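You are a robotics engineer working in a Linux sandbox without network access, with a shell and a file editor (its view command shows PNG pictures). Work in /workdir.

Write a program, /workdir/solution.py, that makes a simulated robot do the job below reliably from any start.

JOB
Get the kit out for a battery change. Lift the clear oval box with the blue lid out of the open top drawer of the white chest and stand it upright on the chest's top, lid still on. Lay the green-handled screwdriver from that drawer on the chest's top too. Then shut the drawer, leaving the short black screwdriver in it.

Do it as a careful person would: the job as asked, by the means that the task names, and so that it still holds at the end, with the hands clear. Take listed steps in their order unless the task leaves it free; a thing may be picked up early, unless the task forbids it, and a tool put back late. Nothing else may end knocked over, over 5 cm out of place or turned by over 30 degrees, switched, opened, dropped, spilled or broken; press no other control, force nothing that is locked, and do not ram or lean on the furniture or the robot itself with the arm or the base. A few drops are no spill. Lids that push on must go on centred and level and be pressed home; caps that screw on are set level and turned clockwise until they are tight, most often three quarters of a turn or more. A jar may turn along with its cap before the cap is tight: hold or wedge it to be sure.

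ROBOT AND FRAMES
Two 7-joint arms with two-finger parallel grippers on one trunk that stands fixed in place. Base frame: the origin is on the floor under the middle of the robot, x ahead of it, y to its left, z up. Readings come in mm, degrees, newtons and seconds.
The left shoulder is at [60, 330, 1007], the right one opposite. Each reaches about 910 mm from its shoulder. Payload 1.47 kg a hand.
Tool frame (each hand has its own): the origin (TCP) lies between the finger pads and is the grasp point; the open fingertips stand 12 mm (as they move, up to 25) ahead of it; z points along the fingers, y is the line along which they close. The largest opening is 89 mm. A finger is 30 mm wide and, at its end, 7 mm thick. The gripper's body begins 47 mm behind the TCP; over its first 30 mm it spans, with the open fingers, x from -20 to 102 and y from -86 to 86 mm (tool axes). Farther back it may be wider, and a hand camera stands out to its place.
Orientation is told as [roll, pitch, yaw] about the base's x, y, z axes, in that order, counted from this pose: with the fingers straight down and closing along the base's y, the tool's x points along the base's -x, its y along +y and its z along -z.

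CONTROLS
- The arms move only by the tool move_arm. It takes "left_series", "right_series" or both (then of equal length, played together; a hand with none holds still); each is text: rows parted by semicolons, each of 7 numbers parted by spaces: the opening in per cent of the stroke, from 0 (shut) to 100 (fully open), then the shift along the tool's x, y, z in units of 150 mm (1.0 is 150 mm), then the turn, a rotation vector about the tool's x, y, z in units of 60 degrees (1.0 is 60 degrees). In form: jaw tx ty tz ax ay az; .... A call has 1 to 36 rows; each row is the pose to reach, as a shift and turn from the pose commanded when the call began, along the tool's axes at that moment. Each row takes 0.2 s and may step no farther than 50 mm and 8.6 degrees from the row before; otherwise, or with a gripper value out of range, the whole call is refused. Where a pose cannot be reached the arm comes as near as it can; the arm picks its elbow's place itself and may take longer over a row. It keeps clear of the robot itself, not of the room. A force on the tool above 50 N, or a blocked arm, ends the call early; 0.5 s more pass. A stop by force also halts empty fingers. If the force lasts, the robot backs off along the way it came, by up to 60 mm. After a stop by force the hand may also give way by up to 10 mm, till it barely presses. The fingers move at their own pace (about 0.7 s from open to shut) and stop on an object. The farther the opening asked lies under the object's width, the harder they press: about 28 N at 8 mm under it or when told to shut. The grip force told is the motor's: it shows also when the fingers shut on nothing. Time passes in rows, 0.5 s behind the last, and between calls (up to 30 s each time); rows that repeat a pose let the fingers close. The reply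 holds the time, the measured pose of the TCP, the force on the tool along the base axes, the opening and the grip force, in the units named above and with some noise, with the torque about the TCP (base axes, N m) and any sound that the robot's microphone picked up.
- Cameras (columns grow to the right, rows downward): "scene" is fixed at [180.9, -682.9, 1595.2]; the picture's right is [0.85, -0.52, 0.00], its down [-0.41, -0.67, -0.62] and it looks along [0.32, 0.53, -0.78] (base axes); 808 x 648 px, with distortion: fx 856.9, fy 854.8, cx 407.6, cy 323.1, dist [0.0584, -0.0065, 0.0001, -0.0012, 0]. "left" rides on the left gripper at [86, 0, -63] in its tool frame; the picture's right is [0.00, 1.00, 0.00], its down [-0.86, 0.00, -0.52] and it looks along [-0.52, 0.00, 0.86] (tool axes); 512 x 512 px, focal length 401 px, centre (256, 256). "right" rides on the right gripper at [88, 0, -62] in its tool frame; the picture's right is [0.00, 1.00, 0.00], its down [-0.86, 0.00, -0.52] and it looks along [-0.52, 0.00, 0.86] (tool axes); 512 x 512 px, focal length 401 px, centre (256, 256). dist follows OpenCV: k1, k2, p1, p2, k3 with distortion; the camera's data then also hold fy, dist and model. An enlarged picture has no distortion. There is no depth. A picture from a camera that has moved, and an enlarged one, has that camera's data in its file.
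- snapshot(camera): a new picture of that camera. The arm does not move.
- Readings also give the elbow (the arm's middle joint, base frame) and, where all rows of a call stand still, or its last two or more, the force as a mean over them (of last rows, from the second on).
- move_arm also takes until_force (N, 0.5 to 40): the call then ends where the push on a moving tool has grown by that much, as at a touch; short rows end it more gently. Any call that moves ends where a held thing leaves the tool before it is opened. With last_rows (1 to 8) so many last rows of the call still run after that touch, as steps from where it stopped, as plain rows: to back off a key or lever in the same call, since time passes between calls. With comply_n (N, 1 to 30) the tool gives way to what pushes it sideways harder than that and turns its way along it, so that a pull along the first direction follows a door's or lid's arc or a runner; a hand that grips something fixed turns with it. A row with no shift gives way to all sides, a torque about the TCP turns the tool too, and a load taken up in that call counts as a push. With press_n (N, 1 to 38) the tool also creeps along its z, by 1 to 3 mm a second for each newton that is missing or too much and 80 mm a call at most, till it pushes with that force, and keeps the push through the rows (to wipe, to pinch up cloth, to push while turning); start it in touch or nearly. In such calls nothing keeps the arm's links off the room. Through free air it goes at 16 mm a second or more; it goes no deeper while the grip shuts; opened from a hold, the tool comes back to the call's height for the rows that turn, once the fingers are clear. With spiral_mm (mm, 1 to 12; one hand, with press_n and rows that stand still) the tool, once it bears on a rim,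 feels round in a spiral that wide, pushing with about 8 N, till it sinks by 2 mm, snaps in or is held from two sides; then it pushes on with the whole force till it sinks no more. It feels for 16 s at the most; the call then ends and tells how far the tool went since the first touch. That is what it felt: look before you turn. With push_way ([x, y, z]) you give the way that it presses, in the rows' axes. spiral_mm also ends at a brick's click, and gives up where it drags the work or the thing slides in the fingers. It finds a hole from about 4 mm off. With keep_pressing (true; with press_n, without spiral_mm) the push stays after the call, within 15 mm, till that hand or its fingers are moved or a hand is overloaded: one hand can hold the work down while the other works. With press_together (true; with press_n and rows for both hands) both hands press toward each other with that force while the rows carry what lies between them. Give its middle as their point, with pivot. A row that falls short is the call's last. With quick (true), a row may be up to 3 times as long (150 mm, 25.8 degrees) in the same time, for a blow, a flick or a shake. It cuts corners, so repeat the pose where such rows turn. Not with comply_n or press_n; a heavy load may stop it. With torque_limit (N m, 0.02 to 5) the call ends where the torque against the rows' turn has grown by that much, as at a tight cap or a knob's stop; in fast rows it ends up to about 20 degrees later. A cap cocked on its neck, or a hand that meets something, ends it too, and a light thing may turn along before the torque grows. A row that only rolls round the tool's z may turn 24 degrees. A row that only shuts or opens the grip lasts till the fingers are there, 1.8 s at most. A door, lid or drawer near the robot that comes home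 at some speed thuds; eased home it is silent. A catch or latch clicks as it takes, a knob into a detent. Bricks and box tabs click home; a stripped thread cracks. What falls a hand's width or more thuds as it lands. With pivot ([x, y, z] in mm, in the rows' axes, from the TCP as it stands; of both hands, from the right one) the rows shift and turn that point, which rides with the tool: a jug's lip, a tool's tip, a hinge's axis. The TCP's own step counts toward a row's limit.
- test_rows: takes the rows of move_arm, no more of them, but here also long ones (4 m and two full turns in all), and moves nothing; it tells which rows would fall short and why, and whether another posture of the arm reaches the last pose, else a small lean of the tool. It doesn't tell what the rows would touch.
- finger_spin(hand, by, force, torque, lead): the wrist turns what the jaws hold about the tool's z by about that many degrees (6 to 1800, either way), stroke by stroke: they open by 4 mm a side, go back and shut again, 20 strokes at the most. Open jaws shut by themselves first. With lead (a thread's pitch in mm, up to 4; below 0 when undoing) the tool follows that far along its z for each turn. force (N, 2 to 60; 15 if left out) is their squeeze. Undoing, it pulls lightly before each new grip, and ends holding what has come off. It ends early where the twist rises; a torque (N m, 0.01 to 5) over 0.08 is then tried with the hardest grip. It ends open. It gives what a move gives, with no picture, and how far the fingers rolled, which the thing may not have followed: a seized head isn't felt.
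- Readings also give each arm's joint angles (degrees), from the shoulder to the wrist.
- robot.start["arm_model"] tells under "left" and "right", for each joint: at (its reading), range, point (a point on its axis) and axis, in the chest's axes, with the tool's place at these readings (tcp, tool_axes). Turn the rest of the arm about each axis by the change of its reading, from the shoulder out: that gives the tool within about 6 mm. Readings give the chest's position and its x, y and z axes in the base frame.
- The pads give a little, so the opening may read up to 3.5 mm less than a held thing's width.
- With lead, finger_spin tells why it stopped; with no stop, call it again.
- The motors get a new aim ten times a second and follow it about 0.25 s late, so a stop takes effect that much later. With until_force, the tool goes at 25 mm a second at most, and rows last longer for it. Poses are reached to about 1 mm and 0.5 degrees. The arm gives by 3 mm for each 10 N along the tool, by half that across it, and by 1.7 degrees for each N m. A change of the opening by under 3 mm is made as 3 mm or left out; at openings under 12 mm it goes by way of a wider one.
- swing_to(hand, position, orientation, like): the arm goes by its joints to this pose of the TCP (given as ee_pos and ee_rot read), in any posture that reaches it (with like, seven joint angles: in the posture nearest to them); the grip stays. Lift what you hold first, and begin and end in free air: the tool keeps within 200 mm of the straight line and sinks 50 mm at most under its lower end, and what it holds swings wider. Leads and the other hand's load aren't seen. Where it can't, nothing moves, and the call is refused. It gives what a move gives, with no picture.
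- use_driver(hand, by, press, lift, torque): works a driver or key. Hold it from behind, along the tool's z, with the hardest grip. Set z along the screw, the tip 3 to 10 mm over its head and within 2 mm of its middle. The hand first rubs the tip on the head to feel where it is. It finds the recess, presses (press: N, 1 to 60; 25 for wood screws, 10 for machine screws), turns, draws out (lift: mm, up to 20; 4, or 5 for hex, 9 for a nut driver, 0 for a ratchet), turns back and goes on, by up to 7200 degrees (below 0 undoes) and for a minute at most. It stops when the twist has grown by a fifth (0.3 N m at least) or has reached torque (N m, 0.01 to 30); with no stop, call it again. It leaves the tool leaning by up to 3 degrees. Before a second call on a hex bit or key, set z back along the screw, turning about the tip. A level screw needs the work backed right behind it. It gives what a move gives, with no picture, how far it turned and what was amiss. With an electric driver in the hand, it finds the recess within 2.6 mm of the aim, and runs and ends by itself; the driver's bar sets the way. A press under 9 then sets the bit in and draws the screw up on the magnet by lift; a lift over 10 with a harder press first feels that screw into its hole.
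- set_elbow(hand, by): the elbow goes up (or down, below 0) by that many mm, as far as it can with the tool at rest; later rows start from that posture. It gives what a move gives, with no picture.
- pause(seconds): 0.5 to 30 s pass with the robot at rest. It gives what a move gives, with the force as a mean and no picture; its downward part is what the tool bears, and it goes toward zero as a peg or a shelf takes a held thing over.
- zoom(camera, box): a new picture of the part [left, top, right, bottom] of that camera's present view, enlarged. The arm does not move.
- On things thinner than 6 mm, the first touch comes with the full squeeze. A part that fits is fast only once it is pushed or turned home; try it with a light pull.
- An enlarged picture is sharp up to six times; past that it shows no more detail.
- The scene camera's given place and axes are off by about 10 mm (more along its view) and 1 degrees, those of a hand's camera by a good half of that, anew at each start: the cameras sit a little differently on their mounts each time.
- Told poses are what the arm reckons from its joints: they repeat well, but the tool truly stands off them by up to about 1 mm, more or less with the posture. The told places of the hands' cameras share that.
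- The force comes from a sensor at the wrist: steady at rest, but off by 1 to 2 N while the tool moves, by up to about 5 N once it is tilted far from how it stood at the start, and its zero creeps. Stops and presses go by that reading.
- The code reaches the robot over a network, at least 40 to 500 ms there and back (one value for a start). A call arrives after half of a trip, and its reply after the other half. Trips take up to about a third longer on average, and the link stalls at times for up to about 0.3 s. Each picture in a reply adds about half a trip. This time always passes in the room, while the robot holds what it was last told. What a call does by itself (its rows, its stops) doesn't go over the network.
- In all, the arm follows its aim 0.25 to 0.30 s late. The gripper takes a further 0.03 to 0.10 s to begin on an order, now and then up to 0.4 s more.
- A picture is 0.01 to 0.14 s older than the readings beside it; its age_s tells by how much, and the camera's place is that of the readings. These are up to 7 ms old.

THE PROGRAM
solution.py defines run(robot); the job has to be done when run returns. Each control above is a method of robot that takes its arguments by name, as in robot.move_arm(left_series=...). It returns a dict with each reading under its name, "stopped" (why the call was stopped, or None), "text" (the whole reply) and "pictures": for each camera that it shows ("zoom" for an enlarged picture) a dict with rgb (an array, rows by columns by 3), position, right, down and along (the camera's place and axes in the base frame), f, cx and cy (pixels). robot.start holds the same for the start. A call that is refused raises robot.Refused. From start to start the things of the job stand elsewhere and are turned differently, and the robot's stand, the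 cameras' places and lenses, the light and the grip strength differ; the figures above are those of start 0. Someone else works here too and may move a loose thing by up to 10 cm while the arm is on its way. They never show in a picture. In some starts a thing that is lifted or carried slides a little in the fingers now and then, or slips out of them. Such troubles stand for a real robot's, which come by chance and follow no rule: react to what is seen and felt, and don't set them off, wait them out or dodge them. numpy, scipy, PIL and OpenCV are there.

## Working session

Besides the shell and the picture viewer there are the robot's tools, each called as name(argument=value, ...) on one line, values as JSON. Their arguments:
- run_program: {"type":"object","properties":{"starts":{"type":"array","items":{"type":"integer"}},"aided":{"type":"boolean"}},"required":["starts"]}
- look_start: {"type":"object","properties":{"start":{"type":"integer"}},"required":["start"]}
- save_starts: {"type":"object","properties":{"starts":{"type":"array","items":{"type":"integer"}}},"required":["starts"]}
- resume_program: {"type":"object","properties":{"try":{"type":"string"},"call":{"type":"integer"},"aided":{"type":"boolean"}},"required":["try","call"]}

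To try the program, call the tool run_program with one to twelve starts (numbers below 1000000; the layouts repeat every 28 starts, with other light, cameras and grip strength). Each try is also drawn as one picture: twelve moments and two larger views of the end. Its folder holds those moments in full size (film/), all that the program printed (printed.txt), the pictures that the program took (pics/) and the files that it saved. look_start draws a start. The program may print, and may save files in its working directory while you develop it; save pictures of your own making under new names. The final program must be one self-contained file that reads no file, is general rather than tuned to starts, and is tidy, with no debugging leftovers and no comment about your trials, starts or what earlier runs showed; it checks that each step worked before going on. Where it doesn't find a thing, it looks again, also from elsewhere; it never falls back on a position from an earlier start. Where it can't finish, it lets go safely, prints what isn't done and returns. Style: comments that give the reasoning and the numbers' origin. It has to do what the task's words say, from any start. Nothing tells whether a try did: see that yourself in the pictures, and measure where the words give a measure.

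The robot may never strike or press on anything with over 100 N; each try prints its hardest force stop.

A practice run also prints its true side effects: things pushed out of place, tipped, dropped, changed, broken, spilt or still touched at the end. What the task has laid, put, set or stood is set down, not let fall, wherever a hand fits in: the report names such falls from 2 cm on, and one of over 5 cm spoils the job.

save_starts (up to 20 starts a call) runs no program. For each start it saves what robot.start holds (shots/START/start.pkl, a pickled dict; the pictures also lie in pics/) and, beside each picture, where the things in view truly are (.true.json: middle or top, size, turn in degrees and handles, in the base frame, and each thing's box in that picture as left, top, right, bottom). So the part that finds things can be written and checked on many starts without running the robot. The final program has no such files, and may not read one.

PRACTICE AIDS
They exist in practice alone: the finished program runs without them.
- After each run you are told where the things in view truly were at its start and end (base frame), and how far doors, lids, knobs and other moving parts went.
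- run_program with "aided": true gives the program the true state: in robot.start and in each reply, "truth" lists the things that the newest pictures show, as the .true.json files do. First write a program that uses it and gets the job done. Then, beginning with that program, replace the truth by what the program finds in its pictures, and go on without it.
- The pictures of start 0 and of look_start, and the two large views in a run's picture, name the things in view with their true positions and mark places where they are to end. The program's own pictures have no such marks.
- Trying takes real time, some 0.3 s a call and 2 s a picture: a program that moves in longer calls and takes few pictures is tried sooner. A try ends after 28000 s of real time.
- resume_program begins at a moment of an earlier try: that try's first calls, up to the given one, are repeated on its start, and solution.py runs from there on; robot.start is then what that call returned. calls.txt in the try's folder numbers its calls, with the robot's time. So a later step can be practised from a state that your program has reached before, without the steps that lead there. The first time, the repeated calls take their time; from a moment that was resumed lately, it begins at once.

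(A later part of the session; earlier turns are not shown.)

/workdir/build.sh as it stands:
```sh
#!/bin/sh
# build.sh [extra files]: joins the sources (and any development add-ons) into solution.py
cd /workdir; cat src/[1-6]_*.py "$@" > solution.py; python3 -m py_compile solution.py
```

```bash
cd /workdir && cat src/6_*.py; cat dev/wrap.py; ls dev runs
```

```text
# ----------------------------------------------------------------- the job

class Job:
    def __init__(self, robot):
        readings = dict(robot.start)
        self.arms = [Arm(robot, name, readings) for name in ("left", "right")]
        self.planner = Planner(self.arms)
        self.active = None      # the arm that is out of its park, if any

    def swing(self, arm, pose, joints):
        """Bring a hand to a pose in free air; only one arm is out at a time."""
        if self.active is not arm or not self.planner.swing_clear(arm, arm.joints, joints):
            self.park()
        self.active = arm
        arm.swing(pose, joints)

    def park(self):
        arm = self.active
        if arm:
            arm.swing(park_pose(arm), arm.posture(park_pose(arm)))
            self.active = None

    def withdraw(self):
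        """Take the empty hand up into free air, out from under the top if need be."""
        arm = self.active
        if not arm or arm.pose.p[2] > TRAVEL_Z - 10:
            return
        pose = arm.pose
        back = pose.shifted(-NEAR * pose.R[:, 2])
        inward = (self.planner.chest.drawer_middle() - pose.p) * [1, 1, 0]
        ways = [[back, back.shifted(share * inward), back.shifted(share * inward).at_height(TRAVEL_Z)]
                for share in (0, 0.25, 0.5, 0.75)]
        way = max(ways, key=lambda way: min(
            self.planner.hand_clearance(polyline(way, 15), arm.opening), 5))
        arm.go(back, step=6)
        arm.go(*way[1:], step=12)

    def views(self, targets, arms):
        """Pictures of the targets, each from a new side."""
        for arm in arms:
            sides = [self.planner.viewpoints(arm, target) for target in targets]
            for viewpoint in filter(None, itertools.chain(*itertools.zip_longest(*sides))):
                try:
                    self.swing(arm, *viewpoint)
                except Setback as setback:
                    print(setback)
                    continue
                if arm.opening != JAW_STROKE:
                    arm.set_jaws(JAW_STROKE)
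                yield arm.look()

    def survey(self):
        """Find the chest, and the errors of the cameras' mounts."""
        planner = self.planner
        for arm in self.arms:
            if not planner.chest:
                # Nothing is known of the room yet, so the hand is drawn in before it swings.
                arm.move(line(arm.pose, Pose((340, arm.side * 190, 900), arm.pose.R), 25))
            self.active = arm
            self.park()
        views = [arm.look() for arm in self.arms]
        planner.chest, _, agreement = fit_chest(views, search_chest(views))
        for heading in (-30, 30, 70):
            if agreement > 0.75:
                break
            for arm in self.arms:
                pose = Pose(park_pose(arm).p + [40, -70 * arm.side, 40],
                            turn(UP * heading * arm.side) @ park_pose(arm).R)
                joints = arm.posture(pose)
                if joints is not None:
                    self.active = arm
                    arm.swing(pose, joints)
                    views.append(arm.look())
                    self.park()
            planner.chest, _, agreement = fit_chest(views, search_chest(views))
        if agreement > 0.75:
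            # Views from opposite sides part a camera's error from the chest's place.
            for arm in self.arms[::-1]:
                views += itertools.islice(self.views([planner.chest.drawer_middle()], [arm]), 2)
            planner.chest, errors, agreement = fit_chest(views, planner.chest)
            for arm in self.arms:
                arm.mount_error = errors[arm.name]
        if agreement <= 0.75:
            raise Setback("the chest wasn't found")

    def locate(self, kind):
        """Look for the thing, from ever new sides till it is seen."""
        planner = self.planner
        targets = [planner.chest.drawer_middle(), planner.chest.frame.world([60, 0, TOP_Z + 40])]
        last = planner.things.get(kind)
        if last and last.p[2] > TRAY_Z[1]:
            targets.reverse()
        here = [self.active.look()] if self.active else []
        arms = sorted(self.arms, key=lambda arm: arm is not self.active)
        for view in itertools.chain(here, self.views(targets, arms)):
            pose = kind.see(view, planner.chest)
            if pose:
                planner.things[kind] = pose
                return pose
        raise Setback(f"{kind.name} isn't seen from any side")

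    def on_top(self, kind, pose):
        return abs(pose.p[2] - kind.rest - TOP_Z) < 8 and self.planner.edge_margin(kind, pose) > 12

    def look_closer(self, arm, kind, pose):
        """The thing's pose by a look from close by, or None if that doesn't make it out."""
        seen = kind.see(arm.look(), self.planner.chest)
        if not seen:
            return None
        self.planner.things[kind] = seen
        shift = (seen.p - pose.p) * [1, 1, 0]
        spin = wrap(heading_of(seen.R[:, 0]) - heading_of(pose.R[:, 0]), 180)
        if length(shift) > 12 or abs(spin) > 8:     # twice what two looks differ by at most
            raise Setback(f"{kind.name} has moved")
        return Pose(pose.p + shift, turn(UP * spin) @ pose.R)

    def come_near(self, approach):
        arm, (entry, beside, near) = approach.arm, approach.way
        self.swing(arm, entry, approach.entry)
        arm.opening = approach.opening
        arm.go(beside.at_height(max(beside.p[2], TOP_Z) + 45), step=15)
        arm.creep(beside, near)

    def take(self, plan, kind, pose, seen_twice):
        arm = plan.approach.arm
        self.come_near(plan.approach)
        closer = self.look_closer(arm, kind, pose)
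        if not closer and not seen_twice:
            raise Setback(f"{kind.name} isn't seen where it was")
        pose = closer or pose
        taking = pose @ plan.grip.taking
        down = taking.R[:, 2]
        arm.creep(taking.shifted(-NEAR * down), taking.shifted(-20 * down))
        # The rim is only 6 mm high and the handle's middle 9, so the depth is found by touch.
        arm.touch(26 * down, 4)
        short = (taking.p - arm.pose.p) @ down
        if abs(short) > 3.5:
            raise Setback(f"the fingers ended {short:.0f} mm short of their depth at {kind.name}")
        arm.set_jaws(0)
        if not kind.held[0] < arm.width < kind.held[1]:
            raise Setback(f"the jaws shut to {arm.width:.0f} mm at {kind.name}")
        self.look_closer(arm, kind, pose)

    def carry(self, plan, kind):
        arm = plan.approach.arm
        arm.go(*plan.way[:2], step=7)
        arm.go(*plan.way[2:], step=15, degrees=5)
        if not arm.holds:
            raise Setback(f"{kind.name} has slipped out")

    def set_down(self, plan, kind):
        """Lower it by touch, as it may have slid in the fingers."""
        arm, level = plan.approach.arm, plan.setting.p[2]
        met = arm.lower(level + 15, 4, step=4) or arm.lower(level - 10, 4)
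        if arm.holds and arm.pose.p[2] > level + 6:
            met = arm.lower(level - 10, 9)      # it hangs askew: a firmer push levels it
        if not arm.holds:
            raise Setback(f"{kind.name} has slipped out")
        if not met or arm.pose.p[2] > level + 20:
            raise Setback(f"{kind.name} didn't come to rest on the top")
        self.planner.things[kind] = arm.pose @ plan.grip.setting.inverse()

    def put_back(self, plan):
        """Retrace the way with what is still held, and set it down where it came from."""
        arm, lifted = plan.approach.arm, plan.way[0]
        if arm.pose.p[2] > lifted.p[2] - LIFT / 2:
            way = polyline(plan.way, 8, 3)
            arm.go(*way[np.argmin([length(pose.p - arm.pose.p) for pose in way])::-1], step=9)
        arm.lower(lifted.p[2] - LIFT - 10, 4)

    def transfer(self, plan, kind, pose, seen_twice):
        arm = plan.approach.arm
        try:
            self.take(plan, kind, pose, seen_twice)
            self.carry(plan, kind)
            self.set_down(plan, kind)
        except Setback:
            if arm.holds:
                self.put_back(plan)
            raise
        finally:
            if arm.opening == 0:
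                arm.set_jaws(kind.opening)

    def rake(self, approach, hook, pull):
        """Draw the screwdriver away from a board that leaves no room for the jaws."""
        arm = approach.arm
        self.come_near(approach)
        arm.creep(hook.shifted(15 * UP))
        arm.lower(hook.p[2] - 6, 3)
        # A millimetre deeper gives about 3 N, for a hold on the handle's back.
        arm.move(line(arm.pose.shifted(-UP), arm.pose.shifted(pull - UP), 2), until_force=12)
        arm.creep(arm.pose.shifted(LIFT * UP), approach.way[1])

    def bring_out(self, kind):
        """Work at the thing till it is seen resting on the top."""
        grips, plan, pose = list(kind.grips()), None, None
        for tries in itertools.count():
            before, pose = pose, self.locate(kind)
            if self.on_top(kind, pose):
                return
            if tries == 10:
                raise Setback(f"{kind.name} was tried {tries} times")
            unmoved = bool(before) and length(pose.p - before.p) < 7
            if plan and unmoved:
                # Nothing has changed, so the same hold would fail in the same way.
                grips = [grip._replace(cost=grip.cost + 50)
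                         if length(grip.taking.p - plan.grip.taking.p) < 9 else grip for grip in grips]
            plan = self.planner.plan_transfer(kind, pose, grips)
            in_drawer = pose.p[2] < TRAY_Z[1]
            rake = self.planner.plan_rake(pose) if not plan and in_drawer and kind is Driver else None
            if not (plan or rake):
                raise Setback(f"no hand gets at {kind.name}")
            try:
                if plan:
                    self.transfer(plan, kind, pose, unmoved)
                else:
                    self.rake(*rake)
            except Setback as setback:
                print(f"{setback}; looking again")
            self.withdraw()

    def shut_drawer(self):
        planner = self.planner
        plan = planner.plan_push()
        if not plan:
            raise Setback("no hand gets at the drawer's front")
        approach, home = plan
        arm, outward = approach.arm, planner.chest.frame.R[:, 0]
        self.come_near(approach)
        arm.creep(home.shifted(outward * (planner.chest.out + 15)))
        # A drawer may take 35 N; more than that is a jam, and isn't forced.
        jammed = arm.touch(home.p + 35 * outward - arm.pose.p, 40, step=4)
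        shut = False
        for force in () if jammed else (12, 25, 38):
            # Its catch draws it in from 12 mm on. It is shut if the front
            # then stands firm, flush with the top within the fit's 5 mm.
            firm = arm.touch(home.p - 12 * outward - arm.pose.p, force, step=0.8)
            shut = firm and (arm.pose.p - home.p) @ outward < 5
            if shut:
                break
        planner.chest = planner.chest.with_drawer(max((arm.pose.p - home.p) @ outward, 0))
        arm.go(arm.pose.shifted(40 * outward), step=10)
        self.withdraw()
        if not shut:
            raise Setback("the drawer didn't come home")


def run(robot):
    job = Job(robot)
    steps = [("find the chest", job.survey),
             ("stand the box on the chest's top", lambda: job.bring_out(Box)),
             ("lay the green screwdriver on the top", lambda: job.bring_out(Driver)),
             ("see that the box still stands there", lambda: job.bring_out(Box)),
             ("shut the drawer", job.shut_drawer),
             ("see the box on the top at the end", lambda: job.bring_out(Box)),
             ("see the screwdriver on the top at the end", lambda: job.bring_out(Driver))]
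    try:
        while steps:
            steps[0][1]()
            steps.pop(0)
        print("The box and the green screwdriver are on the chest's top, and the drawer is shut.")
    except Setback as setback:
        print(f"Given up, as {setback}. Not done: {'; '.join(name for name, _ in steps)}.")
    try:
        job.withdraw()
        job.park()
    except Setback as setback:
        print(f"The hands may not be clear, as {setback}.")


# ---- development wrapper (not part of the final file)
import pickle as _pickle, time as _time, traceback as _tb
np.set_printoptions(precision=1, suppress=True, linewidth=200)
_LOG = []
_VIEWS = []
_JOB = []
def _log(*a): _LOG.append(' '.join(str(x) for x in a))
class _Spy:
    def __init__(s, r): s._r = r; s.start = r.start; s.Refused = r.Refused; s.n = 0
    def __getattr__(s, name):
        f = getattr(s._r, name)
        def g(**k):
            rep = f(**k); s.n += 1
            who = '/'.join(x.name for x in _tb.extract_stack()[-6:-1] if x.name not in ('call', 'move', 'run', '_run'))
            h = k.get('hand') or k.get('camera') or ('left' if 'left_series' in k else 'right')
            if name == 'snapshot':
                _VIEWS.append((h, s.n, dict(rep['pictures'][h], who=who, mount={a.name: a.mount_error for a in _JOB[0].arms}[h] if _JOB else None, chest=_JOB[0].planner.chest.numbers if _JOB else None), rep.get('truth')))
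                _log(s.n, who, h, [(t['name'][:5], t['centre'], t['yaw'], t['tilt']) for t in rep.get('truth', []) if t['name'][:5] in ('blue ', 'cross')])
            elif 't' in rep:
                extra = {a: b for a, b in rep.items() if a not in s.start and 'allow' not in a and 'mean force' not in a and not a.startswith('stopped')}
                _log(s.n, 't', rep['t'], who, h, rep[h + '_ee_pos'], rep[h + '_ee_rot'], 'F', rep[h + '_wrist_force'], 'w', rep[h + '_gripper_width'], rep[h + '_gripper_force'],
                     np.round(rep[h + '_joint angles']).astype(int), (rep['stopped'] or '').replace('the force on the tool changed by as much as was asked; the commanded pose now lies on the row\'s line, as far along as the tool got', 'TOUCH')[:200], extra or '')
                if (extra and 'shut_drawer' not in who) or (rep['stopped'] and 'as was asked' not in rep['stopped']): print(s.n, rep['t'], who, (rep['stopped'] or '')[:220], extra or '')
            return rep
        return g
def _trace(cls, name, fmt):
    f = getattr(cls, name)
    def g(*a, **k):
        t = _time.time(); r = f(*a, **k); _log('  >>', name, fmt(r, *a), '(%.1fs)' % (_time.time() - t)); return r
    setattr(cls, name, g)
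def _p(p): return p and f'{p.p} {heading_of(p.R[:, 0]):.1f}'
_trace(Job, 'survey', lambda r, j: _JOB.append(j) or (j.planner.chest.numbers, [a.mount_error for a in j.arms]))
_trace(Job, 'locate', lambda r, j, k: (k.name, _p(r)))
_trace(Job, 'look_closer', lambda r, *a: _p(r))
_trace(Planner, 'plan_transfer', lambda r, pl, *a: r and (r.approach.arm.name, round(float(r.cost)), r.grip.cost, round(float(r.approach.room)), r.grip.taking.p, r.grip.taking.R[:, 2], _p(pl.chest.frame.inverse() @ r.setting @ r.grip.setting.inverse())))
_trace(Planner, 'plan_rake', lambda r, pl, p: r and (r[0].arm.name, round(float(r[0].room)), p.local(r[1].p), (p.R.T @ r[1].R).round(2).tolist()))
_run = run
def run(robot):
    try: _run(_Spy(robot))
    finally:
        open('log.txt', 'w').write('\n'.join(_LOG) + '\n')
        _pickle.dump([(h, n, {k: v for k, v in p.items() if k != 'rgb'}, t) for h, n, p, t in _VIEWS], open('views.pkl', 'wb'))
dev:
dims.py
e1.py
e2.py
e3.py
e4.py
e5.py
e6.py
e7.py
ed.py
g.py
kin0.py
lib0.py
meas.py
summ.py
t2.py
tcover.py
tplan.py
tsee.py
tviews.py
wrap.py

runs:
002_start2
003_start14
004_start3
005_start0
005_start11
005_start6
006_start0
006_start1
007_start1
008_start0
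008_start2
008_start3
008_start4
008_start5
008_start6
008_start7
008_start8
009_start10
009_start11
009_start12
009_start13
009_start14
009_start15
009_start28
009_start29
009_start30
009_start31
009_start32
009_start9
010_start33
010_start34
010_start35
010_start36
010_start37
010_start38
010_start39
010_start40
010_start41
010_start42
010_start43
010_start56
011_start5
012_start5
013_start5
014_start5
```

```bash
cd /workdir && ./build.sh dev/wrap.py && cat dev/ed.py dev/summ.py tools.py
```

```text
def sub(path, old, new):
    s=open(path).read(); assert s.count(old)==1,(path,old[:60],s.count(old)); open(path,'w').write(s.replace(old,new))
def between(path, a, b, new):
    s=open(path).read(); i=s.index(a); j=s.index(b,i) if b else len(s); open(path,'w').write(s[:i]+new+s[j:])
B,S,A,T,P,J=['/workdir/src/'+f for f in ('1_base.py','2_see.py','3_arm.py','4_things.py','5_plan.py','6_job.py')]
import sys,re,numpy as np
np.set_printoptions(precision=1,suppress=True,linewidth=200)
def nums(s): return [float(x) for x in re.findall(r'-?\d+\.?\d*',s)]
for d in sys.argv[1:]:
    L=open(d+'/log.txt').read().split('\n'); out=[]; plan=None
    for l in L:
        if '>> survey' in l:
            c=nums(l)[:3]; a=np.radians(c[2]); R=np.array([[np.cos(a),-np.sin(a)],[np.sin(a),np.cos(a)]])
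        if '>> plan_transfer (' in l: plan=nums(l.split("'")[-2]); out.append('|'+l.split("'")[1][0]+str(int(nums(l)[0])))
        if 'take/set_jaws' in l or ('set_down/touch' in l and 'TOUCH' in l): out.append('w%.1f'%nums(l.split(' w ')[1])[0])
        if 'set_down/touch' in l and 'TOUCH' in l: out.append('z%.0f'%nums(l.split('[')[1])[2])
        if '>> locate' in l and plan and 'None' not in l:
            p=nums(l.split("'")[-2]); e=R.T@(np.array(p[:2])-c[:2])-plan[:2]
            out.append('err %.0f %.0f'%(np.hypot(*e),(p[3]-c[2]-plan[3]+90)%180-90)); plan=None
    print(d[5:],*out)
import pickle, json, glob, numpy as np, cv2
from PIL import Image
def load(s): return pickle.load(open(f'shots/{s}/start.pkl','rb'))
def truth(s):
    T={}
    for f in glob.glob(f'shots/{s}/pics/*.true.json'):
        for t in json.load(open(f))['things']: T[t['name']]=t
    return T
def sheet(files,out,cols=3,gain=1.0,size=None):
    ims=[np.array(Image.open(f).convert('RGB')) if isinstance(f,str) else f for f in files]
    if size: ims=[cv2.resize(i,(int(i.shape[1]*size/i.shape[0]),size),interpolation=cv2.INTER_AREA) for i in ims]
    h=max(i.shape[0] for i in ims); w=max(i.shape[1] for i in ims)
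    rows=(len(ims)+cols-1)//cols
    o=np.zeros((rows*h,cols*w,3),np.uint8)
    for k,i in enumerate(ims):
        o[k//cols*h:k//cols*h+i.shape[0],k%cols*w:k%cols*w+i.shape[1]]=np.clip(i.astype(float)*gain,0,255)
    Image.fromarray(o).save(out)
def lp(f):
    f=f.replace('.png','')
    d=json.load(open(f+'.json'))
    d={k:(np.array(v,float) if isinstance(v,list) else v) for k,v in d.items()}
    d['rgb']=np.array(Image.open(f+'.png').convert('RGB')); return d
```

run_program(starts=[84,87,88,90,91,94,97,99], aided=true)

```text
start 84: the program ran to its end; ended at 231 s after 73 calls; force stops 0; side effects: none; picture: runs/015_start84/film.png
truly, at the start (base frame, mm): oval box middle [573.0, 96.0, 474.0], turned 160.0 degrees; drawer chest top top [694.0, -140.0, 603.0], turned -135.0 degrees; cross-head screwdriver middle [393.0, 36.0, 434.0], turned 100.0 degrees; top drawer middle [451.0, 104.0, 464.0], slid to 300.0 (shut 0.0, open 300.0); drawer lock middle [501.0, 323.0, 561.0], turned to -0.0 degrees (shut 0.0, open 90.0); blue box lid middle [573.0, 96.0, 521.0], turned 160.0 degrees; zinc-carbon battery middle [536.0, 96.0, 435.0], turned 168.0 degrees
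truly, at the end (base frame, mm): oval box middle [697.0, -58.0, 652.0], turned -150.0 degrees; drawer chest top top [694.0, -140.0, 603.0], turned -135.0 degrees; cross-head screwdriver middle [582.0, -207.0, 612.0], turned 120.0 degrees; top drawer middle [663.0, -108.0, 464.0], slid to -0.0 (shut 0.0, open 300.0)
truly, parts that move: top drawer slides from 0 (shut) to 300 (open) mm: 300 at the start, -0 to 300 on the way, -0 at the end; drawer lock turns from 0 (shut) to 90 (open) degrees: -0 at the start, -0 to -0 on the way, -0 at the end; locking bar slides from 0 (shut) to 4 (open) mm: -0 at the start, -0 to -0 on the way, -0 at the end; middle drawer slides from 0 (shut) to 300 (open) mm: 0 at the start, 0 to 0 on the way, 0 at the end
The box and the green screwdriver are on the chest's top, and the drawer is shut.

start 87: the program ran to its end; ended at 254 s after 85 calls; force stops 0; side effects: none; picture: runs/015_start87/film.png
truly, at the start (base frame, mm): oval box middle [649.0, 129.0, 474.0], turned -36.0 degrees; drawer chest top top [800.0, -176.0, 603.0], turned -135.0 degrees; cross-head screwdriver middle [541.0, 64.0, 434.0], turned 112.0 degrees; top drawer middle [557.0, 68.0, 464.0], slid to 300.0 (shut 0.0, open 300.0); drawer lock middle [607.0, 288.0, 561.0], turned to -0.0 degrees (shut 0.0, open 90.0); blue box lid middle [649.0, 129.0, 521.0], turned -36.0 degrees; stubby flat screwdriver middle [603.0, -118.0, 434.0], turned -43.0 degrees
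truly, at the end (base frame, mm): oval box middle [675.0, -160.0, 652.0], turned -135.0 degrees; drawer chest top top [800.0, -176.0, 603.0], turned -135.0 degrees; cross-head screwdriver middle [781.0, -253.0, 612.0], turned 60.0 degrees; top drawer middle [769.0, -144.0, 464.0], slid to -0.0 (shut 0.0, open 300.0); blue box lid middle [675.0, -160.0, 699.0], turned -135.0 degrees; zinc-carbon battery middle [629.0, -171.0, 613.0], turned -127.0 degrees
truly, parts that move: top drawer slides from 0 (shut) to 300 (open) mm: 300 at the start, -0 to 300 on the way, -0 at the end; drawer lock turns from 0 (shut) to 90 (open) degrees: -0 at the start, -0 to -0 on the way, -0 at the end; locking bar slides from 0 (shut) to 4 (open) mm: -0 at the start, -0 to -0 on the way, -0 at the end; middle drawer slides from 0 (shut) to 300 (open) mm: 0 at the start, 0 to 0 on the way, 0 at the end
The box and the green screwdriver are on the chest's top, and the drawer is shut.

start 88: the program ran to its end; ended at 205 s after 73 calls; force stops 0; side effects: none; picture: runs/015_start88/film.png
truly, at the start (base frame, mm): oval box middle [581.0, 100.0, 474.0], turned -35.0 degrees; drawer chest top top [729.0, -176.0, 603.0], turned -135.0 degrees; cross-head screwdriver middle [405.0, -31.0, 434.0], turned 134.0 degrees; top drawer middle [486.0, 68.0, 464.0], slid to 300.0 (shut 0.0, open 300.0); drawer lock middle [536.0, 287.0, 561.0], turned to -0.0 degrees (shut 0.0, open 90.0); blue box lid middle [581.0, 100.0, 521.0], turned -35.0 degrees; stubby flat screwdriver middle [546.0, -105.0, 434.0], turned -43.0 degrees
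truly, at the end (base frame, mm): oval box middle [773.0, -99.0, 652.0], turned -31.0 degrees; drawer chest top top [729.0, -176.0, 603.0], turned -135.0 degrees; cross-head screwdriver middle [635.0, -247.0, 612.0], turned 135.0 degrees; top drawer middle [698.0, -144.0, 464.0], slid to -0.0 (shut 0.0, open 300.0)
truly, parts that move: top drawer slides from 0 (shut) to 300 (open) mm: 300 at the start, -0 to 300 on the way, -0 at the end; drawer lock turns from 0 (shut) to 90 (open) degrees: -0 at the start, -0 to -0 on the way, -0 at the end; middle drawer slides from 0 (shut) to 300 (open) mm: 0 at the start, 0 to 0 on the way, 0 at the end
The box and the green screwdriver are on the chest's top, and the drawer is shut.

start 90: the program ran to its end; ended at 243 s after 78 calls; force stops 0; side effects: none; picture: runs/015_start90/film.png
truly, at the start (base frame, mm): oval box middle [632.0, 132.0, 474.0], turned 129.0 degrees; drawer chest top top [800.0, -176.0, 603.0], turned -135.0 degrees; cross-head screwdriver middle [482.0, 40.0, 434.0], turned -169.0 degrees; top drawer middle [557.0, 68.0, 464.0], slid to 300.0 (shut 0.0, open 300.0); drawer lock middle [607.0, 288.0, 561.0], turned to -0.0 degrees (shut 0.0, open 90.0); blue box lid middle [632.0, 132.0, 521.0], turned 129.0 degrees; zinc-carbon battery middle [601.0, 151.0, 435.0], turned 137.0 degrees; zinc-carbon battery middle [663.0, 119.0, 435.0], turned 132.0 degrees; zinc-carbon battery middle [647.0, 107.0, 435.0], turned 127.0 degrees; stubby flat screwdriver middle [615.0, -106.0, 434.0], turned -43.0 degrees
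truly, at the end (base frame, mm): oval box middle [681.0, -143.0, 652.0], turned 45.0 degrees; drawer chest top top [800.0, -176.0, 603.0], turned -135.0 degrees; cross-head screwdriver middle [781.0, -242.0, 612.0], turned -150.0 degrees; top drawer middle [769.0, -144.0, 464.0], slid to -0.0 (shut 0.0, open 300.0); blue box lid middle [681.0, -143.0, 699.0], turned 45.0 degrees
truly, parts that move: top drawer slides from 0 (shut) to 300 (open) mm: 300 at the start, -0 to 300 on the way, -0 at the end; drawer lock turns from 0 (shut) to 90 (open) degrees: -0 at the start, -0 to -0 on the way, -0 at the end; middle drawer slides from 0 (shut) to 300 (open) mm: 0 at the start, 0 to 0 on the way, 0 at the end
The box and the green screwdriver are on the chest's top, and the drawer is shut.

start 91: the program ran to its end; ended at 245 s after 74 calls; force stops 0; side effects: none; picture: runs/015_start91/film.png
truly, at the start (base frame, mm): oval box middle [494.0, 148.0, 474.0], turned -138.0 degrees; drawer chest top top [694.0, -140.0, 603.0], turned -135.0 degrees; cross-head screwdriver middle [377.0, 7.0, 434.0], turned -7.0 degrees; top drawer middle [451.0, 104.0, 464.0], slid to 300.0 (shut 0.0, open 300.0); drawer lock middle [501.0, 323.0, 561.0], turned to -0.0 degrees (shut 0.0, open 90.0); blue box lid middle [494.0, 148.0, 521.0], turned -138.0 degrees; stubby flat screwdriver middle [451.0, -129.0, 434.0], turned -43.0 degrees
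truly, at the end (base frame, mm): oval box middle [703.0, -58.0, 652.0], turned -135.0 degrees; drawer chest top top [694.0, -140.0, 603.0], turned -135.0 degrees; cross-head screwdriver middle [588.0, -260.0, 612.0], turned -45.0 degrees; top drawer middle [663.0, -108.0, 464.0], slid to -0.0 (shut 0.0, open 300.0)
truly, parts that move: top drawer slides from 0 (shut) to 300 (open) mm: 300 at the start, -0 to 300 on the way, -0 at the end; drawer lock turns from 0 (shut) to 90 (open) degrees: -0 at the start, -0 to -0 on the way, -0 at the end; middle drawer slides from 0 (shut) to 300 (open) mm: 0 at the start, 0 to 0 on the way, 0 at the end; locking bar slides from 0 (shut) to 4 (open) mm: -0 at the start, -0 to -0 on the way, -0 at the end
Given up, as the right hand didn't arrive: it fell short. Not done: shut the drawer; see the box on the top at the end; see the screwdriver on the top at the end.

start 94: the program ran to its end; ended at 291 s after 105 calls; force stops 0; side effects: none; picture: runs/015_start94/film.png
truly, at the start (base frame, mm): oval box middle [477.0, 132.0, 474.0], turned 129.0 degrees; drawer chest top top [694.0, -140.0, 603.0], turned -135.0 degrees; cross-head screwdriver middle [358.0, 23.0, 434.0], turned -33.0 degrees; top drawer middle [451.0, 104.0, 464.0], slid to 300.0 (shut 0.0, open 300.0); blue box lid middle [477.0, 132.0, 521.0], turned 129.0 degrees; drawer lock middle [501.0, 323.0, 561.0], turned to -0.0 degrees (shut 0.0, open 90.0); stubby flat screwdriver middle [451.0, -129.0, 434.0], turned -43.0 degrees
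truly, at the end (base frame, mm): oval box middle [734.0, -65.0, 652.0], turned 120.0 degrees; drawer chest top top [694.0, -140.0, 603.0], turned -135.0 degrees; cross-head screwdriver middle [624.0, -214.0, 612.0], turned -29.0 degrees; top drawer middle [663.0, -108.0, 464.0], slid to -0.0 (shut 0.0, open 300.0)
truly, parts that move: top drawer slides from 0 (shut) to 300 (open) mm: 300 at the start, -0 to 300 on the way, -0 at the end; drawer lock turns from 0 (shut) to 90 (open) degrees: -0 at the start, -0 to -0 on the way, -0 at the end; middle drawer slides from 0 (shut) to 300 (open) mm: 0 at the start, 0 to 0 on the way, 0 at the end
27 73.8 transfer/carry/go stopped in row 4 (right hand): the held thing left the tool; the commanded pose is now the measured one 
the right hand didn't arrive: stopped in row 4 (right hand): the held thing left the tool; the commanded pose is now the measured one; looking again
the oval box isn't seen where it was; looking again
the fingers ended 4 mm short of their depth at the oval box; looking again
Given up, as the right hand didn't arrive: it fell short. Not done: shut the drawer; see the box on the top at the end; see the screwdriver on the top at the end.

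start 97: the program ran to its end; ended at 197 s after 73 calls; force stops 0; side effects: none; picture: runs/015_start97/film.png
truly, at the start (base frame, mm): oval box middle [558.0, 131.0, 474.0], turned -165.0 degrees; drawer chest top top [729.0, -176.0, 603.0], turned -135.0 degrees; cross-head screwdriver middle [429.0, -57.0, 434.0], turned 127.0 degrees; top drawer middle [486.0, 68.0, 464.0], slid to 300.0 (shut 0.0, open 300.0); drawer lock middle [536.0, 287.0, 561.0], turned to -0.0 degrees (shut 0.0, open 90.0); blue box lid middle [558.0, 131.0, 521.0], turned -165.0 degrees; zinc-carbon battery middle [586.0, 134.0, 435.0], turned -167.0 degrees; zinc-carbon battery middle [527.0, 110.0, 435.0], turned -157.0 degrees
truly, at the end (base frame, mm): oval box middle [726.0, -116.0, 652.0], turned -165.0 degrees; drawer chest top top [729.0, -176.0, 603.0], turned -135.0 degrees; cross-head screwdriver middle [595.0, -265.0, 612.0], turned 133.0 degrees; top drawer middle [698.0, -144.0, 464.0], slid to -0.0 (shut 0.0, open 300.0)
truly, parts that move: top drawer slides from 0 (shut) to 300 (open) mm: 300 at the start, -0 to 300 on the way, -0 at the end; drawer lock turns from 0 (shut) to 90 (open) degrees: -0 at the start, -0 to -0 on the way, -0 at the end; middle drawer slides from 0 (shut) to 300 (open) mm: 0 at the start, 0 to 0 on the way, 0 at the end
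The box and the green screwdriver are on the chest's top, and the drawer is shut.

start 99: the program ran to its end; ended at 253 s after 86 calls; force stops 0; side effects: none; picture: runs/015_start99/film.png
truly, at the start (base frame, mm): oval box middle [650.0, 130.0, 474.0], turned -75.0 degrees; drawer chest top top [800.0, -176.0, 603.0], turned -135.0 degrees; cross-head screwdriver middle [485.0, 4.0, 434.0], turned -45.0 degrees; top drawer middle [557.0, 68.0, 464.0], slid to 300.0 (shut 0.0, open 300.0); drawer lock middle [607.0, 288.0, 561.0], turned to -0.0 degrees (shut 0.0, open 90.0); stubby flat screwdriver middle [551.0, -170.0, 434.0], turned -43.0 degrees; blue box lid middle [650.0, 130.0, 521.0], turned -75.0 degrees
truly, at the end (base frame, mm): oval box middle [690.0, -146.0, 652.0], turned -135.0 degrees; drawer chest top top [800.0, -176.0, 603.0], turned -135.0 degrees; cross-head screwdriver middle [782.0, -264.0, 612.0], turned 16.0 degrees; top drawer middle [769.0, -144.0, 464.0], slid to -0.0 (shut 0.0, open 300.0); blue box lid middle [690.0, -146.0, 699.0], turned -135.0 degrees; zinc-carbon battery middle [642.0, -155.0, 613.0], turned -126.0 degrees
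truly, parts that move: top drawer slides from 0 (shut) to 300 (open) mm: 300 at the start, -0 to 300 on the way, -0 at the end; drawer lock turns from 0 (shut) to 90 (open) degrees: -0 at the start, -0 to -0 on the way, -0 at the end; locking bar slides from 0 (shut) to 4 (open) mm: -0 at the start, -0 to -0 on the way, -0 at the end; middle drawer slides from 0 (shut) to 300 (open) mm: 0 at the start, 0 to 0 on the way, 0 at the end
The box and the green screwdriver are on the chest's top, and the drawer is shut.
```

```bash
cd /workdir && tail -22 runs/015_start91/log.txt | cut -c1-260; echo; sed -n 18,75p runs/015_start94/log.txt | cut -c1-300; echo; tail -16 runs/015_start84/log.txt | cut -c1-260
```

```text
55 <lambda>/bring_out/g/locate/look right [('cross', [588.0, -260.0, 612.0], -45.0, 0), ('blue ', [703.0, -58.0, 699.0], -135.0, 0)]
  >> locate ('the green screwdriver', '[ 556.  -229.2  612. ] -46.5') (1.0s)
56 <lambda>/bring_out/g/locate/look right [('cross', [588.0, -260.0, 612.0], -45.0, 0), ('blue ', [703.0, -58.0, 699.0], -135.0, 0)]
57 t 178.7 locate/views/swing/swing right [663.8, -133.1, 974.7] [0.2, 17.1, 111.9] F [-0.2, 0.4, -0.3] w 30.0 0.1 [ 28  34  -6  70 -14  77  94]  
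58 t 180.7 locate/views/set_jaws right [663.9, -133.1, 974.9] [0.2, 17.0, 111.6] F [-0.2, 0.4, -0.1] w 88.8 0.0 [ 28  34  -7  70 -14  77  95]  
59 bring_out/g/locate/views/look right [('cross', [588.0, -260.0, 612.0], -45.0, 0), ('blue ', [703.0, -58.0, 699.0], -135.0, 0)]
  >> locate ('the oval box', '[700.4 -57.9 603.4] 45.5') (8.1s)
60 t 184.7 come_near/swing/park/swing right [319.8, -270.0, 899.8] [0.0, -0.1, 55.1] F [-0.5, 0.3, -0.1] w 88.8 0.1 [ 13 -38   0 161   0  56 138]  
61 t 187.3 shut_drawer/come_near/swing/swing right [244.6, 166.5, 799.4] [0.0, 19.9, 135.1] F [-0.7, 0.4, -0.8] w 88.8 0.1 [ 80  31  -5 103 -17  58 132]  
62 t 190.6 shut_drawer/come_near/go right [246.5, 164.9, 648.8] [0.1, 20.0, 135.2] F [-0.1, 0.8, -0.4] w 0.0 22.7 [ 80  50  -6 100 -19  42 136]  
63 t 194.4 come_near/creep/go right [246.1, 165.1, 586.1] [0.0, 20.0, 135.1] F [-0.1, 0.9, -0.1] w 0.0 22.5 [ 80  60  -6  95 -19  38 138]  
64 t 196.9 shut_drawer/creep/go right [251.7, 159.4, 560.4] [0.0, 20.0, 135.1] F [-0.2, 0.5, -0.1] w 0.0 22.5 [ 76  63  -3  93 -26  37 142]  
65 t 205.2 shut_drawer/touch right [351.5, 59.9, 561.0] [0.0, 19.7, 135.3] F [-3.3, 2.8, -0.4] w 0.0 22.6 [ 66  58  -9 108 -30  24 135]  
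66 t 213.2 shut_drawer/touch right [449.0, -37.6, 560.9] [0.0, 20.1, 135.1] F [-2.1, 3.5, -0.2] w 0.0 22.7 [ 55  58 -14 112 -34  15 125]  
67 t 221.4 shut_drawer/touch right [471.7, -59.8, 561.0] [0.1, 20.4, 135.0] F [-0.2, 0.9, -0.3] w 0.0 22.9 [ 52  58 -15 111 -34  14 122]  {'heard': 'thud'}
68 t 227.2 shut_drawer/touch right [475.4, -64.0, 560.4] [0.2, 19.6, 135.4] F [-9.4, 6.1, 2.7] w 0.0 22.5 [ 51  58 -15 111 -34  13 121]  
69 t 230.8 shut_drawer/touch right [475.8, -64.1, 560.4] [0.3, 18.8, 135.9] F [-19.7, 12.0, 5.4] w 0.0 21.9 [ 50  58 -14 111 -34  13 120]  
70 t 234.2 shut_drawer/touch right [475.9, -64.3, 560.6] [0.3, 18.2, 136.4] F [-27.3, 17.1, 7.4] w 0.0 22.3 [ 49  58 -13 111 -34  12 118]  
71 t 236.0 shut_drawer/go right [468.6, -55.5, 559.5] [-0.2, 20.0, 135.0] F [0.0, 0.8, 0.1] w 0.0 22.4 [ 52  58 -15 111 -35  14 124]  
72 t 238.1 withdraw/go right [461.4, -48.4, 585.7] [-0.2, 20.0, 135.0] F [0.0, 0.9, -0.3] w 0.0 22.6 [ 53  53 -14 114 -35  16 123]  
73 t 242.9 withdraw/go right [461.5, -48.8, 800.1] [-0.2, 20.0, 135.0] F [0.2, 1.3, -0.1] w 0.0 22.8 [ 51  19 -10 125 -28  39 108]  
74 t 245.2 park/swing right [319.8, -270.3, 899.6] [0.1, -0.2, 55.0] F [-0.3, 0.0, -0.3] w 0.0 22.1 [ 13 -38   0 161   0  56 138]  

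  >> locate ('the oval box', '[476.  133.1 425. ] 129.1') (1.5s)
  >> plan_transfer ('right', 6, 0, 56, array([  0. ,  47.8, 120.6]), array([ 0.,  0., -1.]), '[ 23. -80. 603.] -15.0') (0.4s)
17 t 50.6 come_near/swing/park/swing left [319.8, 269.8, 900.1] [-0.1, 0.1, -55.0] F [0.1, -0.2, 0.0] w 88.8 0.0 [ 12 -38   0 161   0  57 138]  
18 t 53.1 take/come_near/swing/swing right [458.7, 84.1, 800.4] [0.1, -0.1, 128.9] F [0.0, -0.1, -0.3] w 88.8 0.1 [ 46  32   0 102   0  46  97]  
19 t 56.0 take/come_near/go right [459.0, 82.5, 647.6] [-0.1, 0.1, 129.3] F [-0.5, 0.1, 0.1] w 32.0 0.0 [ 46  51   0 100   0  30  96]  
20 t 60.5 come_near/creep/go right [439.2, 103.1, 573.5] [-0.1, 0.1, 128.8] F [-0.3, 0.0, -0.1] w 32.0 0.1 [50 62 -1 93  1 25 99]  
21 transfer/take/g/look_closer/look right [('cross', [358.0, 23.0, 434.0], -33.0, 0), ('blue ', [477.0, 132.0, 521.0], 129.0, 0)]
  >> look_closer [478.6 132.9 425. ] 129.2 (0.5s)
22 t 62.2 take/creep/go right [441.4, 102.7, 565.6] [0.4, -0.1, 129.3] F [-0.4, 0.0, 0.0] w 32.0 0.0 [49 64  0 91  1 26 98]  
23 t 68.0 transfer/take/touch right [441.8, 103.0, 545.6] [0.0, 0.0, 129.3] F [0.1, -0.2, 0.8] w 32.0 0.4 [49 67 -1 89  1 24 98] stopped in row 25 (right hand): TOUCH 
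24 t 69.7 transfer/take/set_jaws right [441.9, 103.7, 547.0] [0.1, -0.1, 129.2] F [-0.2, -0.3, 3.0] w 7.6 27.9 [49 67 -1 89  2 24 98]  
25 transfer/take/g/look_closer/look right [('cross', [358.0, 23.0, 434.0], -33.0, 0), ('blue ', [478.0, 134.0, 522.0], 129.0, 1)]
  >> look_closer None (0.8s)
26 t 72.4 transfer/carry/go right [458.0, 82.1, 571.7] [0.2, -0.1, 129.2] F [-0.6, 0.4, -1.2] w 7.6 27.9 [47 62 -1 93  2 25 96]  
27 t 73.8 transfer/carry/go right [458.3, 82.1, 614.8] [0.1, 0.0, 129.3] F [-0.1, 0.0, -0.1] w 0.0 22.6 [47 55 -1 97  2 28 96] stopped in row 4 (right hand): the held thing left the tool; the commanded pose is now the measured one 
28 t 75.5 bring_out/transfer/set_jaws right [458.2, 82.3, 614.8] [0.0, 0.0, 129.3] F [-0.2, 0.3, 0.3] w 32.0 0.0 [47 55 -1 97  2 28 96]  
29 t 77.2 bring_out/withdraw/go right [458.4, 82.0, 643.0] [0.0, 0.0, 129.3] F [-0.1, 0.2, -0.2] w 32.0 0.1 [47 51 -1 99  2 30 96]  
30 t 81.0 bring_out/withdraw/go right [458.4, 82.3, 800.0] [0.0, 0.0, 129.3] F [0.0, 0.2, -0.1] w 32.0 0.0 [ 48  31  -2 103   2  46  96]  
31 <lambda>/bring_out/g/locate/look right [('cross', [358.0, 23.0, 434.0], -33.0, 0), ('blue ', [470.0, 93.0, 521.0], 130.0, 0)]
  >> locate ('the oval box', '[468.6  95.6 421. ] 129.8') (0.8s)
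  >> plan_transfer ('right', 6, 0, 45, array([  0. ,  47.8, 120.6]), array([ 0.,  0., -1.]), '[ 23. -80. 603.] -15.0') (0.5s)
32 t 83.0 take/come_near/swing/swing right [436.3, 59.5, 799.8] [0.0, 0.0, 129.8] F [-0.2, 0.1, -0.1] w 32.0 0.1 [ 48  26  -2 111   1  43  95]  
33 t 85.9 take/come_near/go right [437.0, 61.2, 648.0] [0.1, 0.0, 129.8] F [-0.3, 0.1, -0.1] w 32.0 0.1 [ 46  47   0 108   0  26  96]  
34 t 90.0 come_near/creep/go right [432.3, 65.2, 570.3] [0.1, 0.0, 129.8] F [-0.2, 0.2, 0.3] w 32.0 0.0 [ 47  59   0 101   1  20  96]  
35 transfer/take/g/look_closer/look right [('cross', [358.0, 23.0, 434.0], -33.0, 0), ('blue ', [470.0, 93.0, 521.0], 130.0, 0)]
  >> look_closer None (0.8s)
36 t 92.1 bring_out/withdraw/go right [432.1, 64.7, 597.3] [0.1, 0.0, 129.8] F [-0.1, 0.2, 0.0] w 32.0 0.0 [ 47  54   0 104   1  22  96]  
37 t 96.5 bring_out/withdraw/go right [432.1, 64.9, 801.1] [0.0, 0.0, 129.8] F [-0.1, 0.3, 0.0] w 32.0 0.1 [ 48  26  -2 111   1  43  96]  
38 <lambda>/bring_out/g/locate/look right [('cross', [358.0, 23.0, 434.0], -33.0, 0), ('blue ', [470.0, 93.0, 521.0], 130.0, 0)]
  >> locate ('the oval box', '[468.5  95.6 421.3] 129.9') (0.8s)
  >> plan_transfer ('left', 15, 0, 37, array([  0. , -47.8, 120.6]), array([ 0.,  0., -1.]), '[ 53. -60. 603.] 75.0') (0.2s)
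39 t 99.4 come_near/swing/park/swing right [319.5, -270.2, 900.2] [0.1, -0.2, 55.2] F [0.0, 0.4, 0.0] w 32.0 0.2 [ 13 -38   0 161   0  57 138]  
40 t 103.5 take/come_near/swing/swing left [510.2, 121.3, 799.5] [0.0, -0.1, 129.9] F [-0.1, 0.2, 0.1] w 88.8 0.0 [ 23  19   2 122  -1  39 -24]  
41 t 106.4 take/come_near/go left [510.5, 121.5, 648.3] [0.0, -0.1, 130.0] F [0.0, -0.1, 0.3] w 31.5 0.0 [ 23  41   1 119  -3  20 -23]  
42 t 110.6 come_near/creep/go left [504.7, 126.6, 570.0] [0.0, -0.1, 130.0] F [0.0, -0.1, 0.2] w 31.5 0.1 [ 23  54   1 114  -3  12 -23]  
43 transfer/take/g/look_closer/look left [('cross', [358.0, 23.0, 434.0], -33.0, 0), ('blue ', [470.0, 93.0, 521.0], 130.0, 0)]
  >> look_closer [469.1  94.4 421.3] 129.3 (0.9s)
44 t 112.3 take/creep/go left [506.4, 123.8, 562.0] [0.1, 0.2, 129.1] F [0.3, 0.0, 0.4] w 32.0 0.1 [ 23  56   1 113  -4  11 -24]  
45 t 117.1 transfer/take/touch left [506.5, 123.9, 545.7] [0.2, 0.2, 129.1] F [0.0, 0.1, 0.8] w 32.0 0.0 [ 23  58   1 111  -4  10 -24] stopped in row 20 (left hand): TOUCH 
46 t 118.8 bring_out/withdraw/go left [505.4, 124.0, 573.9] [0.1, 0.2, 129.1] F [-0.1, -0.2, 0.2] w 32.0 0.0 [ 23  54   1 114  -4  12 -23]  
47 t 123.5 bring_out/withdraw/go left [506.1, 123.9, 800.0] [0.1, 0.2, 129.1] F [0.2, 0.3, 0.1] w 32.0 0.1 [ 20  18   5 123  -2  38 -25]  
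48 <lambda>/bring_out/g/locate/look left [('cross', [358.0, 23.0, 434.0], -33.0, 0), ('blue ', [470.0, 93.0, 521.0], 130.0, 0)]
  >> locate ('the oval box', '[469.5  95.  423.9] -49.4') (0.9s)
  >> plan_transfer ('right', 43, 36, 48, array([-12. , -47.8, 120.6]), array([ 0.,  0., -1.]), '[ 23. -80. 603.] 165.0') (1.0s)
49 t 129.0 come_near/swing/park/swing left [320.1, 270.6, 900.6] [-0.1, 0.1, -54.8] F [0.2, -0.1, 0.1] w 32.0 0.2 [ 13 -38   0 161   0  57 138]  
50 t 134.2 take/come_near/swing/swing right [428.9, 69.4, 799.9] [-0.1, 0.0, -49.5] F [-0.5, 0.4, -0.4] w 32.0 0.0 [ 45  27   3 110  -2  43 -82]  
51 t 137.2 take/come_near/go right [430.2, 68.9, 648.4] [-0.1, 0.0, -49.7] F [-0.3, 0.4, 0.0] w 32.0 0.1 [ 46  47   2 107  -2  26 -82]  
52 t 141.3 come_near/creep/go right [425.8, 73.8, 572.2] [-0.1, 0.0, -49.1] F [-0.1, 0.4, 0.2] w 32.0 0.0 [ 46  59   2 101  -4  20 -81]  
53 transfer/take/g/look_closer/look right [('cross', [358.0, 23.0, 434.0], -33.0, 0), ('blue ', [470.0, 93.0, 521.0], 130.0, 0)]
  >> look_closer [468.9  94.7 423.9] -49.3 (0.7s)
54 t 143.0 take/creep/go right [425.2, 72.1, 564.3] [0.3, -0.2, -49.2] F [-0.4, 0.3, -0.1] w 32.0 0.1 [ 46  60   1 101  -4  19 -80]  
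55 t 148.6 transfer/take/touch right [425.1, 72.8, 545.5] [0.3, -0.2, -49.1] F [-0.4, 0.0, 0.3] w 32.0 0.1 [ 46  63   1  98  -4  18 -80] stopped in row 24 (right hand): TOUCH 
56 t 150.3 transfer/take/set_jaws right [424.9, 72.5, 545.9] [0.4, -0.2, -49.1] F [-0.3, 1.2, 2.1] w 8.5 27.9 [ 46  63   1  99  -4  18 -80]  
57 transfer/take/g/look_closer/look right [('cross', [358.0, 23.0, 434.0], -33.0, 0), ('blue ', [470.0, 93.0, 522.0], 131.0, 0)]
  >> look_closer None (1.1s)
58 t 152.5 transfer/carry/go right [429.5, 68.8, 571.6] [0.0, 0.1, -49.6] F [-0.3, 0.3, -1.5] w 8.5 27.9 [ 45  59   2 101  -4  20 -80]  
59 t 159.9 transfer/carry/go right [684.9, -78.3, 754.4] [3.9, 0.0, -59.8] F [-0.5, 0.3, -1.5] w 8.5 28.1 [ 22  52   0  76   1  48 -99]  
60 t 161.4 set_down/lower/touch right [684.5, -78.5, 738.8] [3.9, 0.0, -59.8] F [-0.3, 0.4, -1.6] w 8.5 28.4 [ 22  54   0  76   0  47 -99]  

60 t 182.1 shut_drawer/creep/go right [251.8, 157.5, 560.1] [-0.2, 19.9, 135.4] F [0.6, 0.6, 0.1] w 0.0 22.8 [ 78  63  -5  94 -22  35 139]  
61 t 190.3 shut_drawer/touch right [351.1, 58.6, 560.9] [-0.2, 19.7, 135.5] F [-2.5, 2.3, 0.2] w 0.0 22.6 [ 69  58 -11 108 -26  22 132]  
62 t 198.1 shut_drawer/touch right [449.7, -38.8, 560.4] [-0.2, 19.9, 135.2] F [-1.4, 2.9, -0.1] w 0.0 23.1 [ 57  58 -16 112 -29  13 122]  
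63 t 206.4 shut_drawer/touch right [471.6, -60.5, 560.7] [-0.2, 20.1, 135.0] F [0.4, 0.4, 0.1] w 0.0 22.6 [ 53  58 -16 112 -32  12 121]  {'heard': 'thud'}
64 t 211.7 shut_drawer/touch right [475.6, -64.1, 560.9] [-0.1, 19.3, 135.4] F [0.1, 1.0, 0.4] w 0.0 22.8 [ 51  58 -15 112 -32  12 119] stopped in row 22 (right hand): TOUCH 
65 t 213.7 shut_drawer/go right [447.3, -36.0, 560.1] [0.0, 19.9, 135.4] F [1.0, 0.1, 0.1] w 0.0 22.2 [ 57  58 -15 112 -30  14 123]  
66 t 215.9 shut_drawer/withdraw/go right [440.0, -28.5, 585.9] [0.1, 19.9, 135.5] F [0.8, 0.2, 0.0] w 0.0 22.6 [ 58  53 -15 115 -30  16 122]  
67 t 220.7 shut_drawer/withdraw/go right [439.7, -31.0, 800.8] [-0.5, 19.9, 135.3] F [0.9, 0.4, 0.1] w 0.0 22.4 [ 57  18 -13 126 -26  39 110]  
68 <lambda>/bring_out/g/locate/look right [('cross', [582.0, -207.0, 612.0], 120.0, 0), ('blue ', [697.0, -58.0, 699.0], -150.0, 0)]
69 t 223.9 locate/views/swing/swing right [663.5, -134.7, 975.4] [0.0, 17.3, 111.7] F [0.4, 0.2, 0.4] w 0.0 22.5 [ 28  34  -6  70 -15  77  95]  
70 t 226.1 locate/views/set_jaws right [663.5, -134.5, 974.9] [0.0, 17.3, 111.7] F [0.7, -0.2, 0.5] w 88.7 0.1 [ 28  34  -6  70 -15  77  95]  
71 bring_out/g/locate/views/look right [('cross', [582.0, -207.0, 612.0], 120.0, 0), ('blue ', [697.0, -58.0, 699.0], -150.0, 0)]
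  >> locate ('the oval box', '[695.  -57.8 603.1] 30.4') (6.0s)
72 <lambda>/bring_out/g/locate/look right [('cross', [582.0, -207.0, 612.0], 120.0, 0), ('blue ', [697.0, -58.0, 699.0], -150.0, 0)]
  >> locate ('the green screwdriver', '[ 604.3 -246.8  612. ] 121.1') (0.9s)
73 t 230.6 park/swing right [319.7, -269.9, 899.9] [-0.2, 0.1, 54.8] F [0.3, 0.1, 0.5] w 88.7 0.0 [ 13 -38   0 161   0  56 138]  
```

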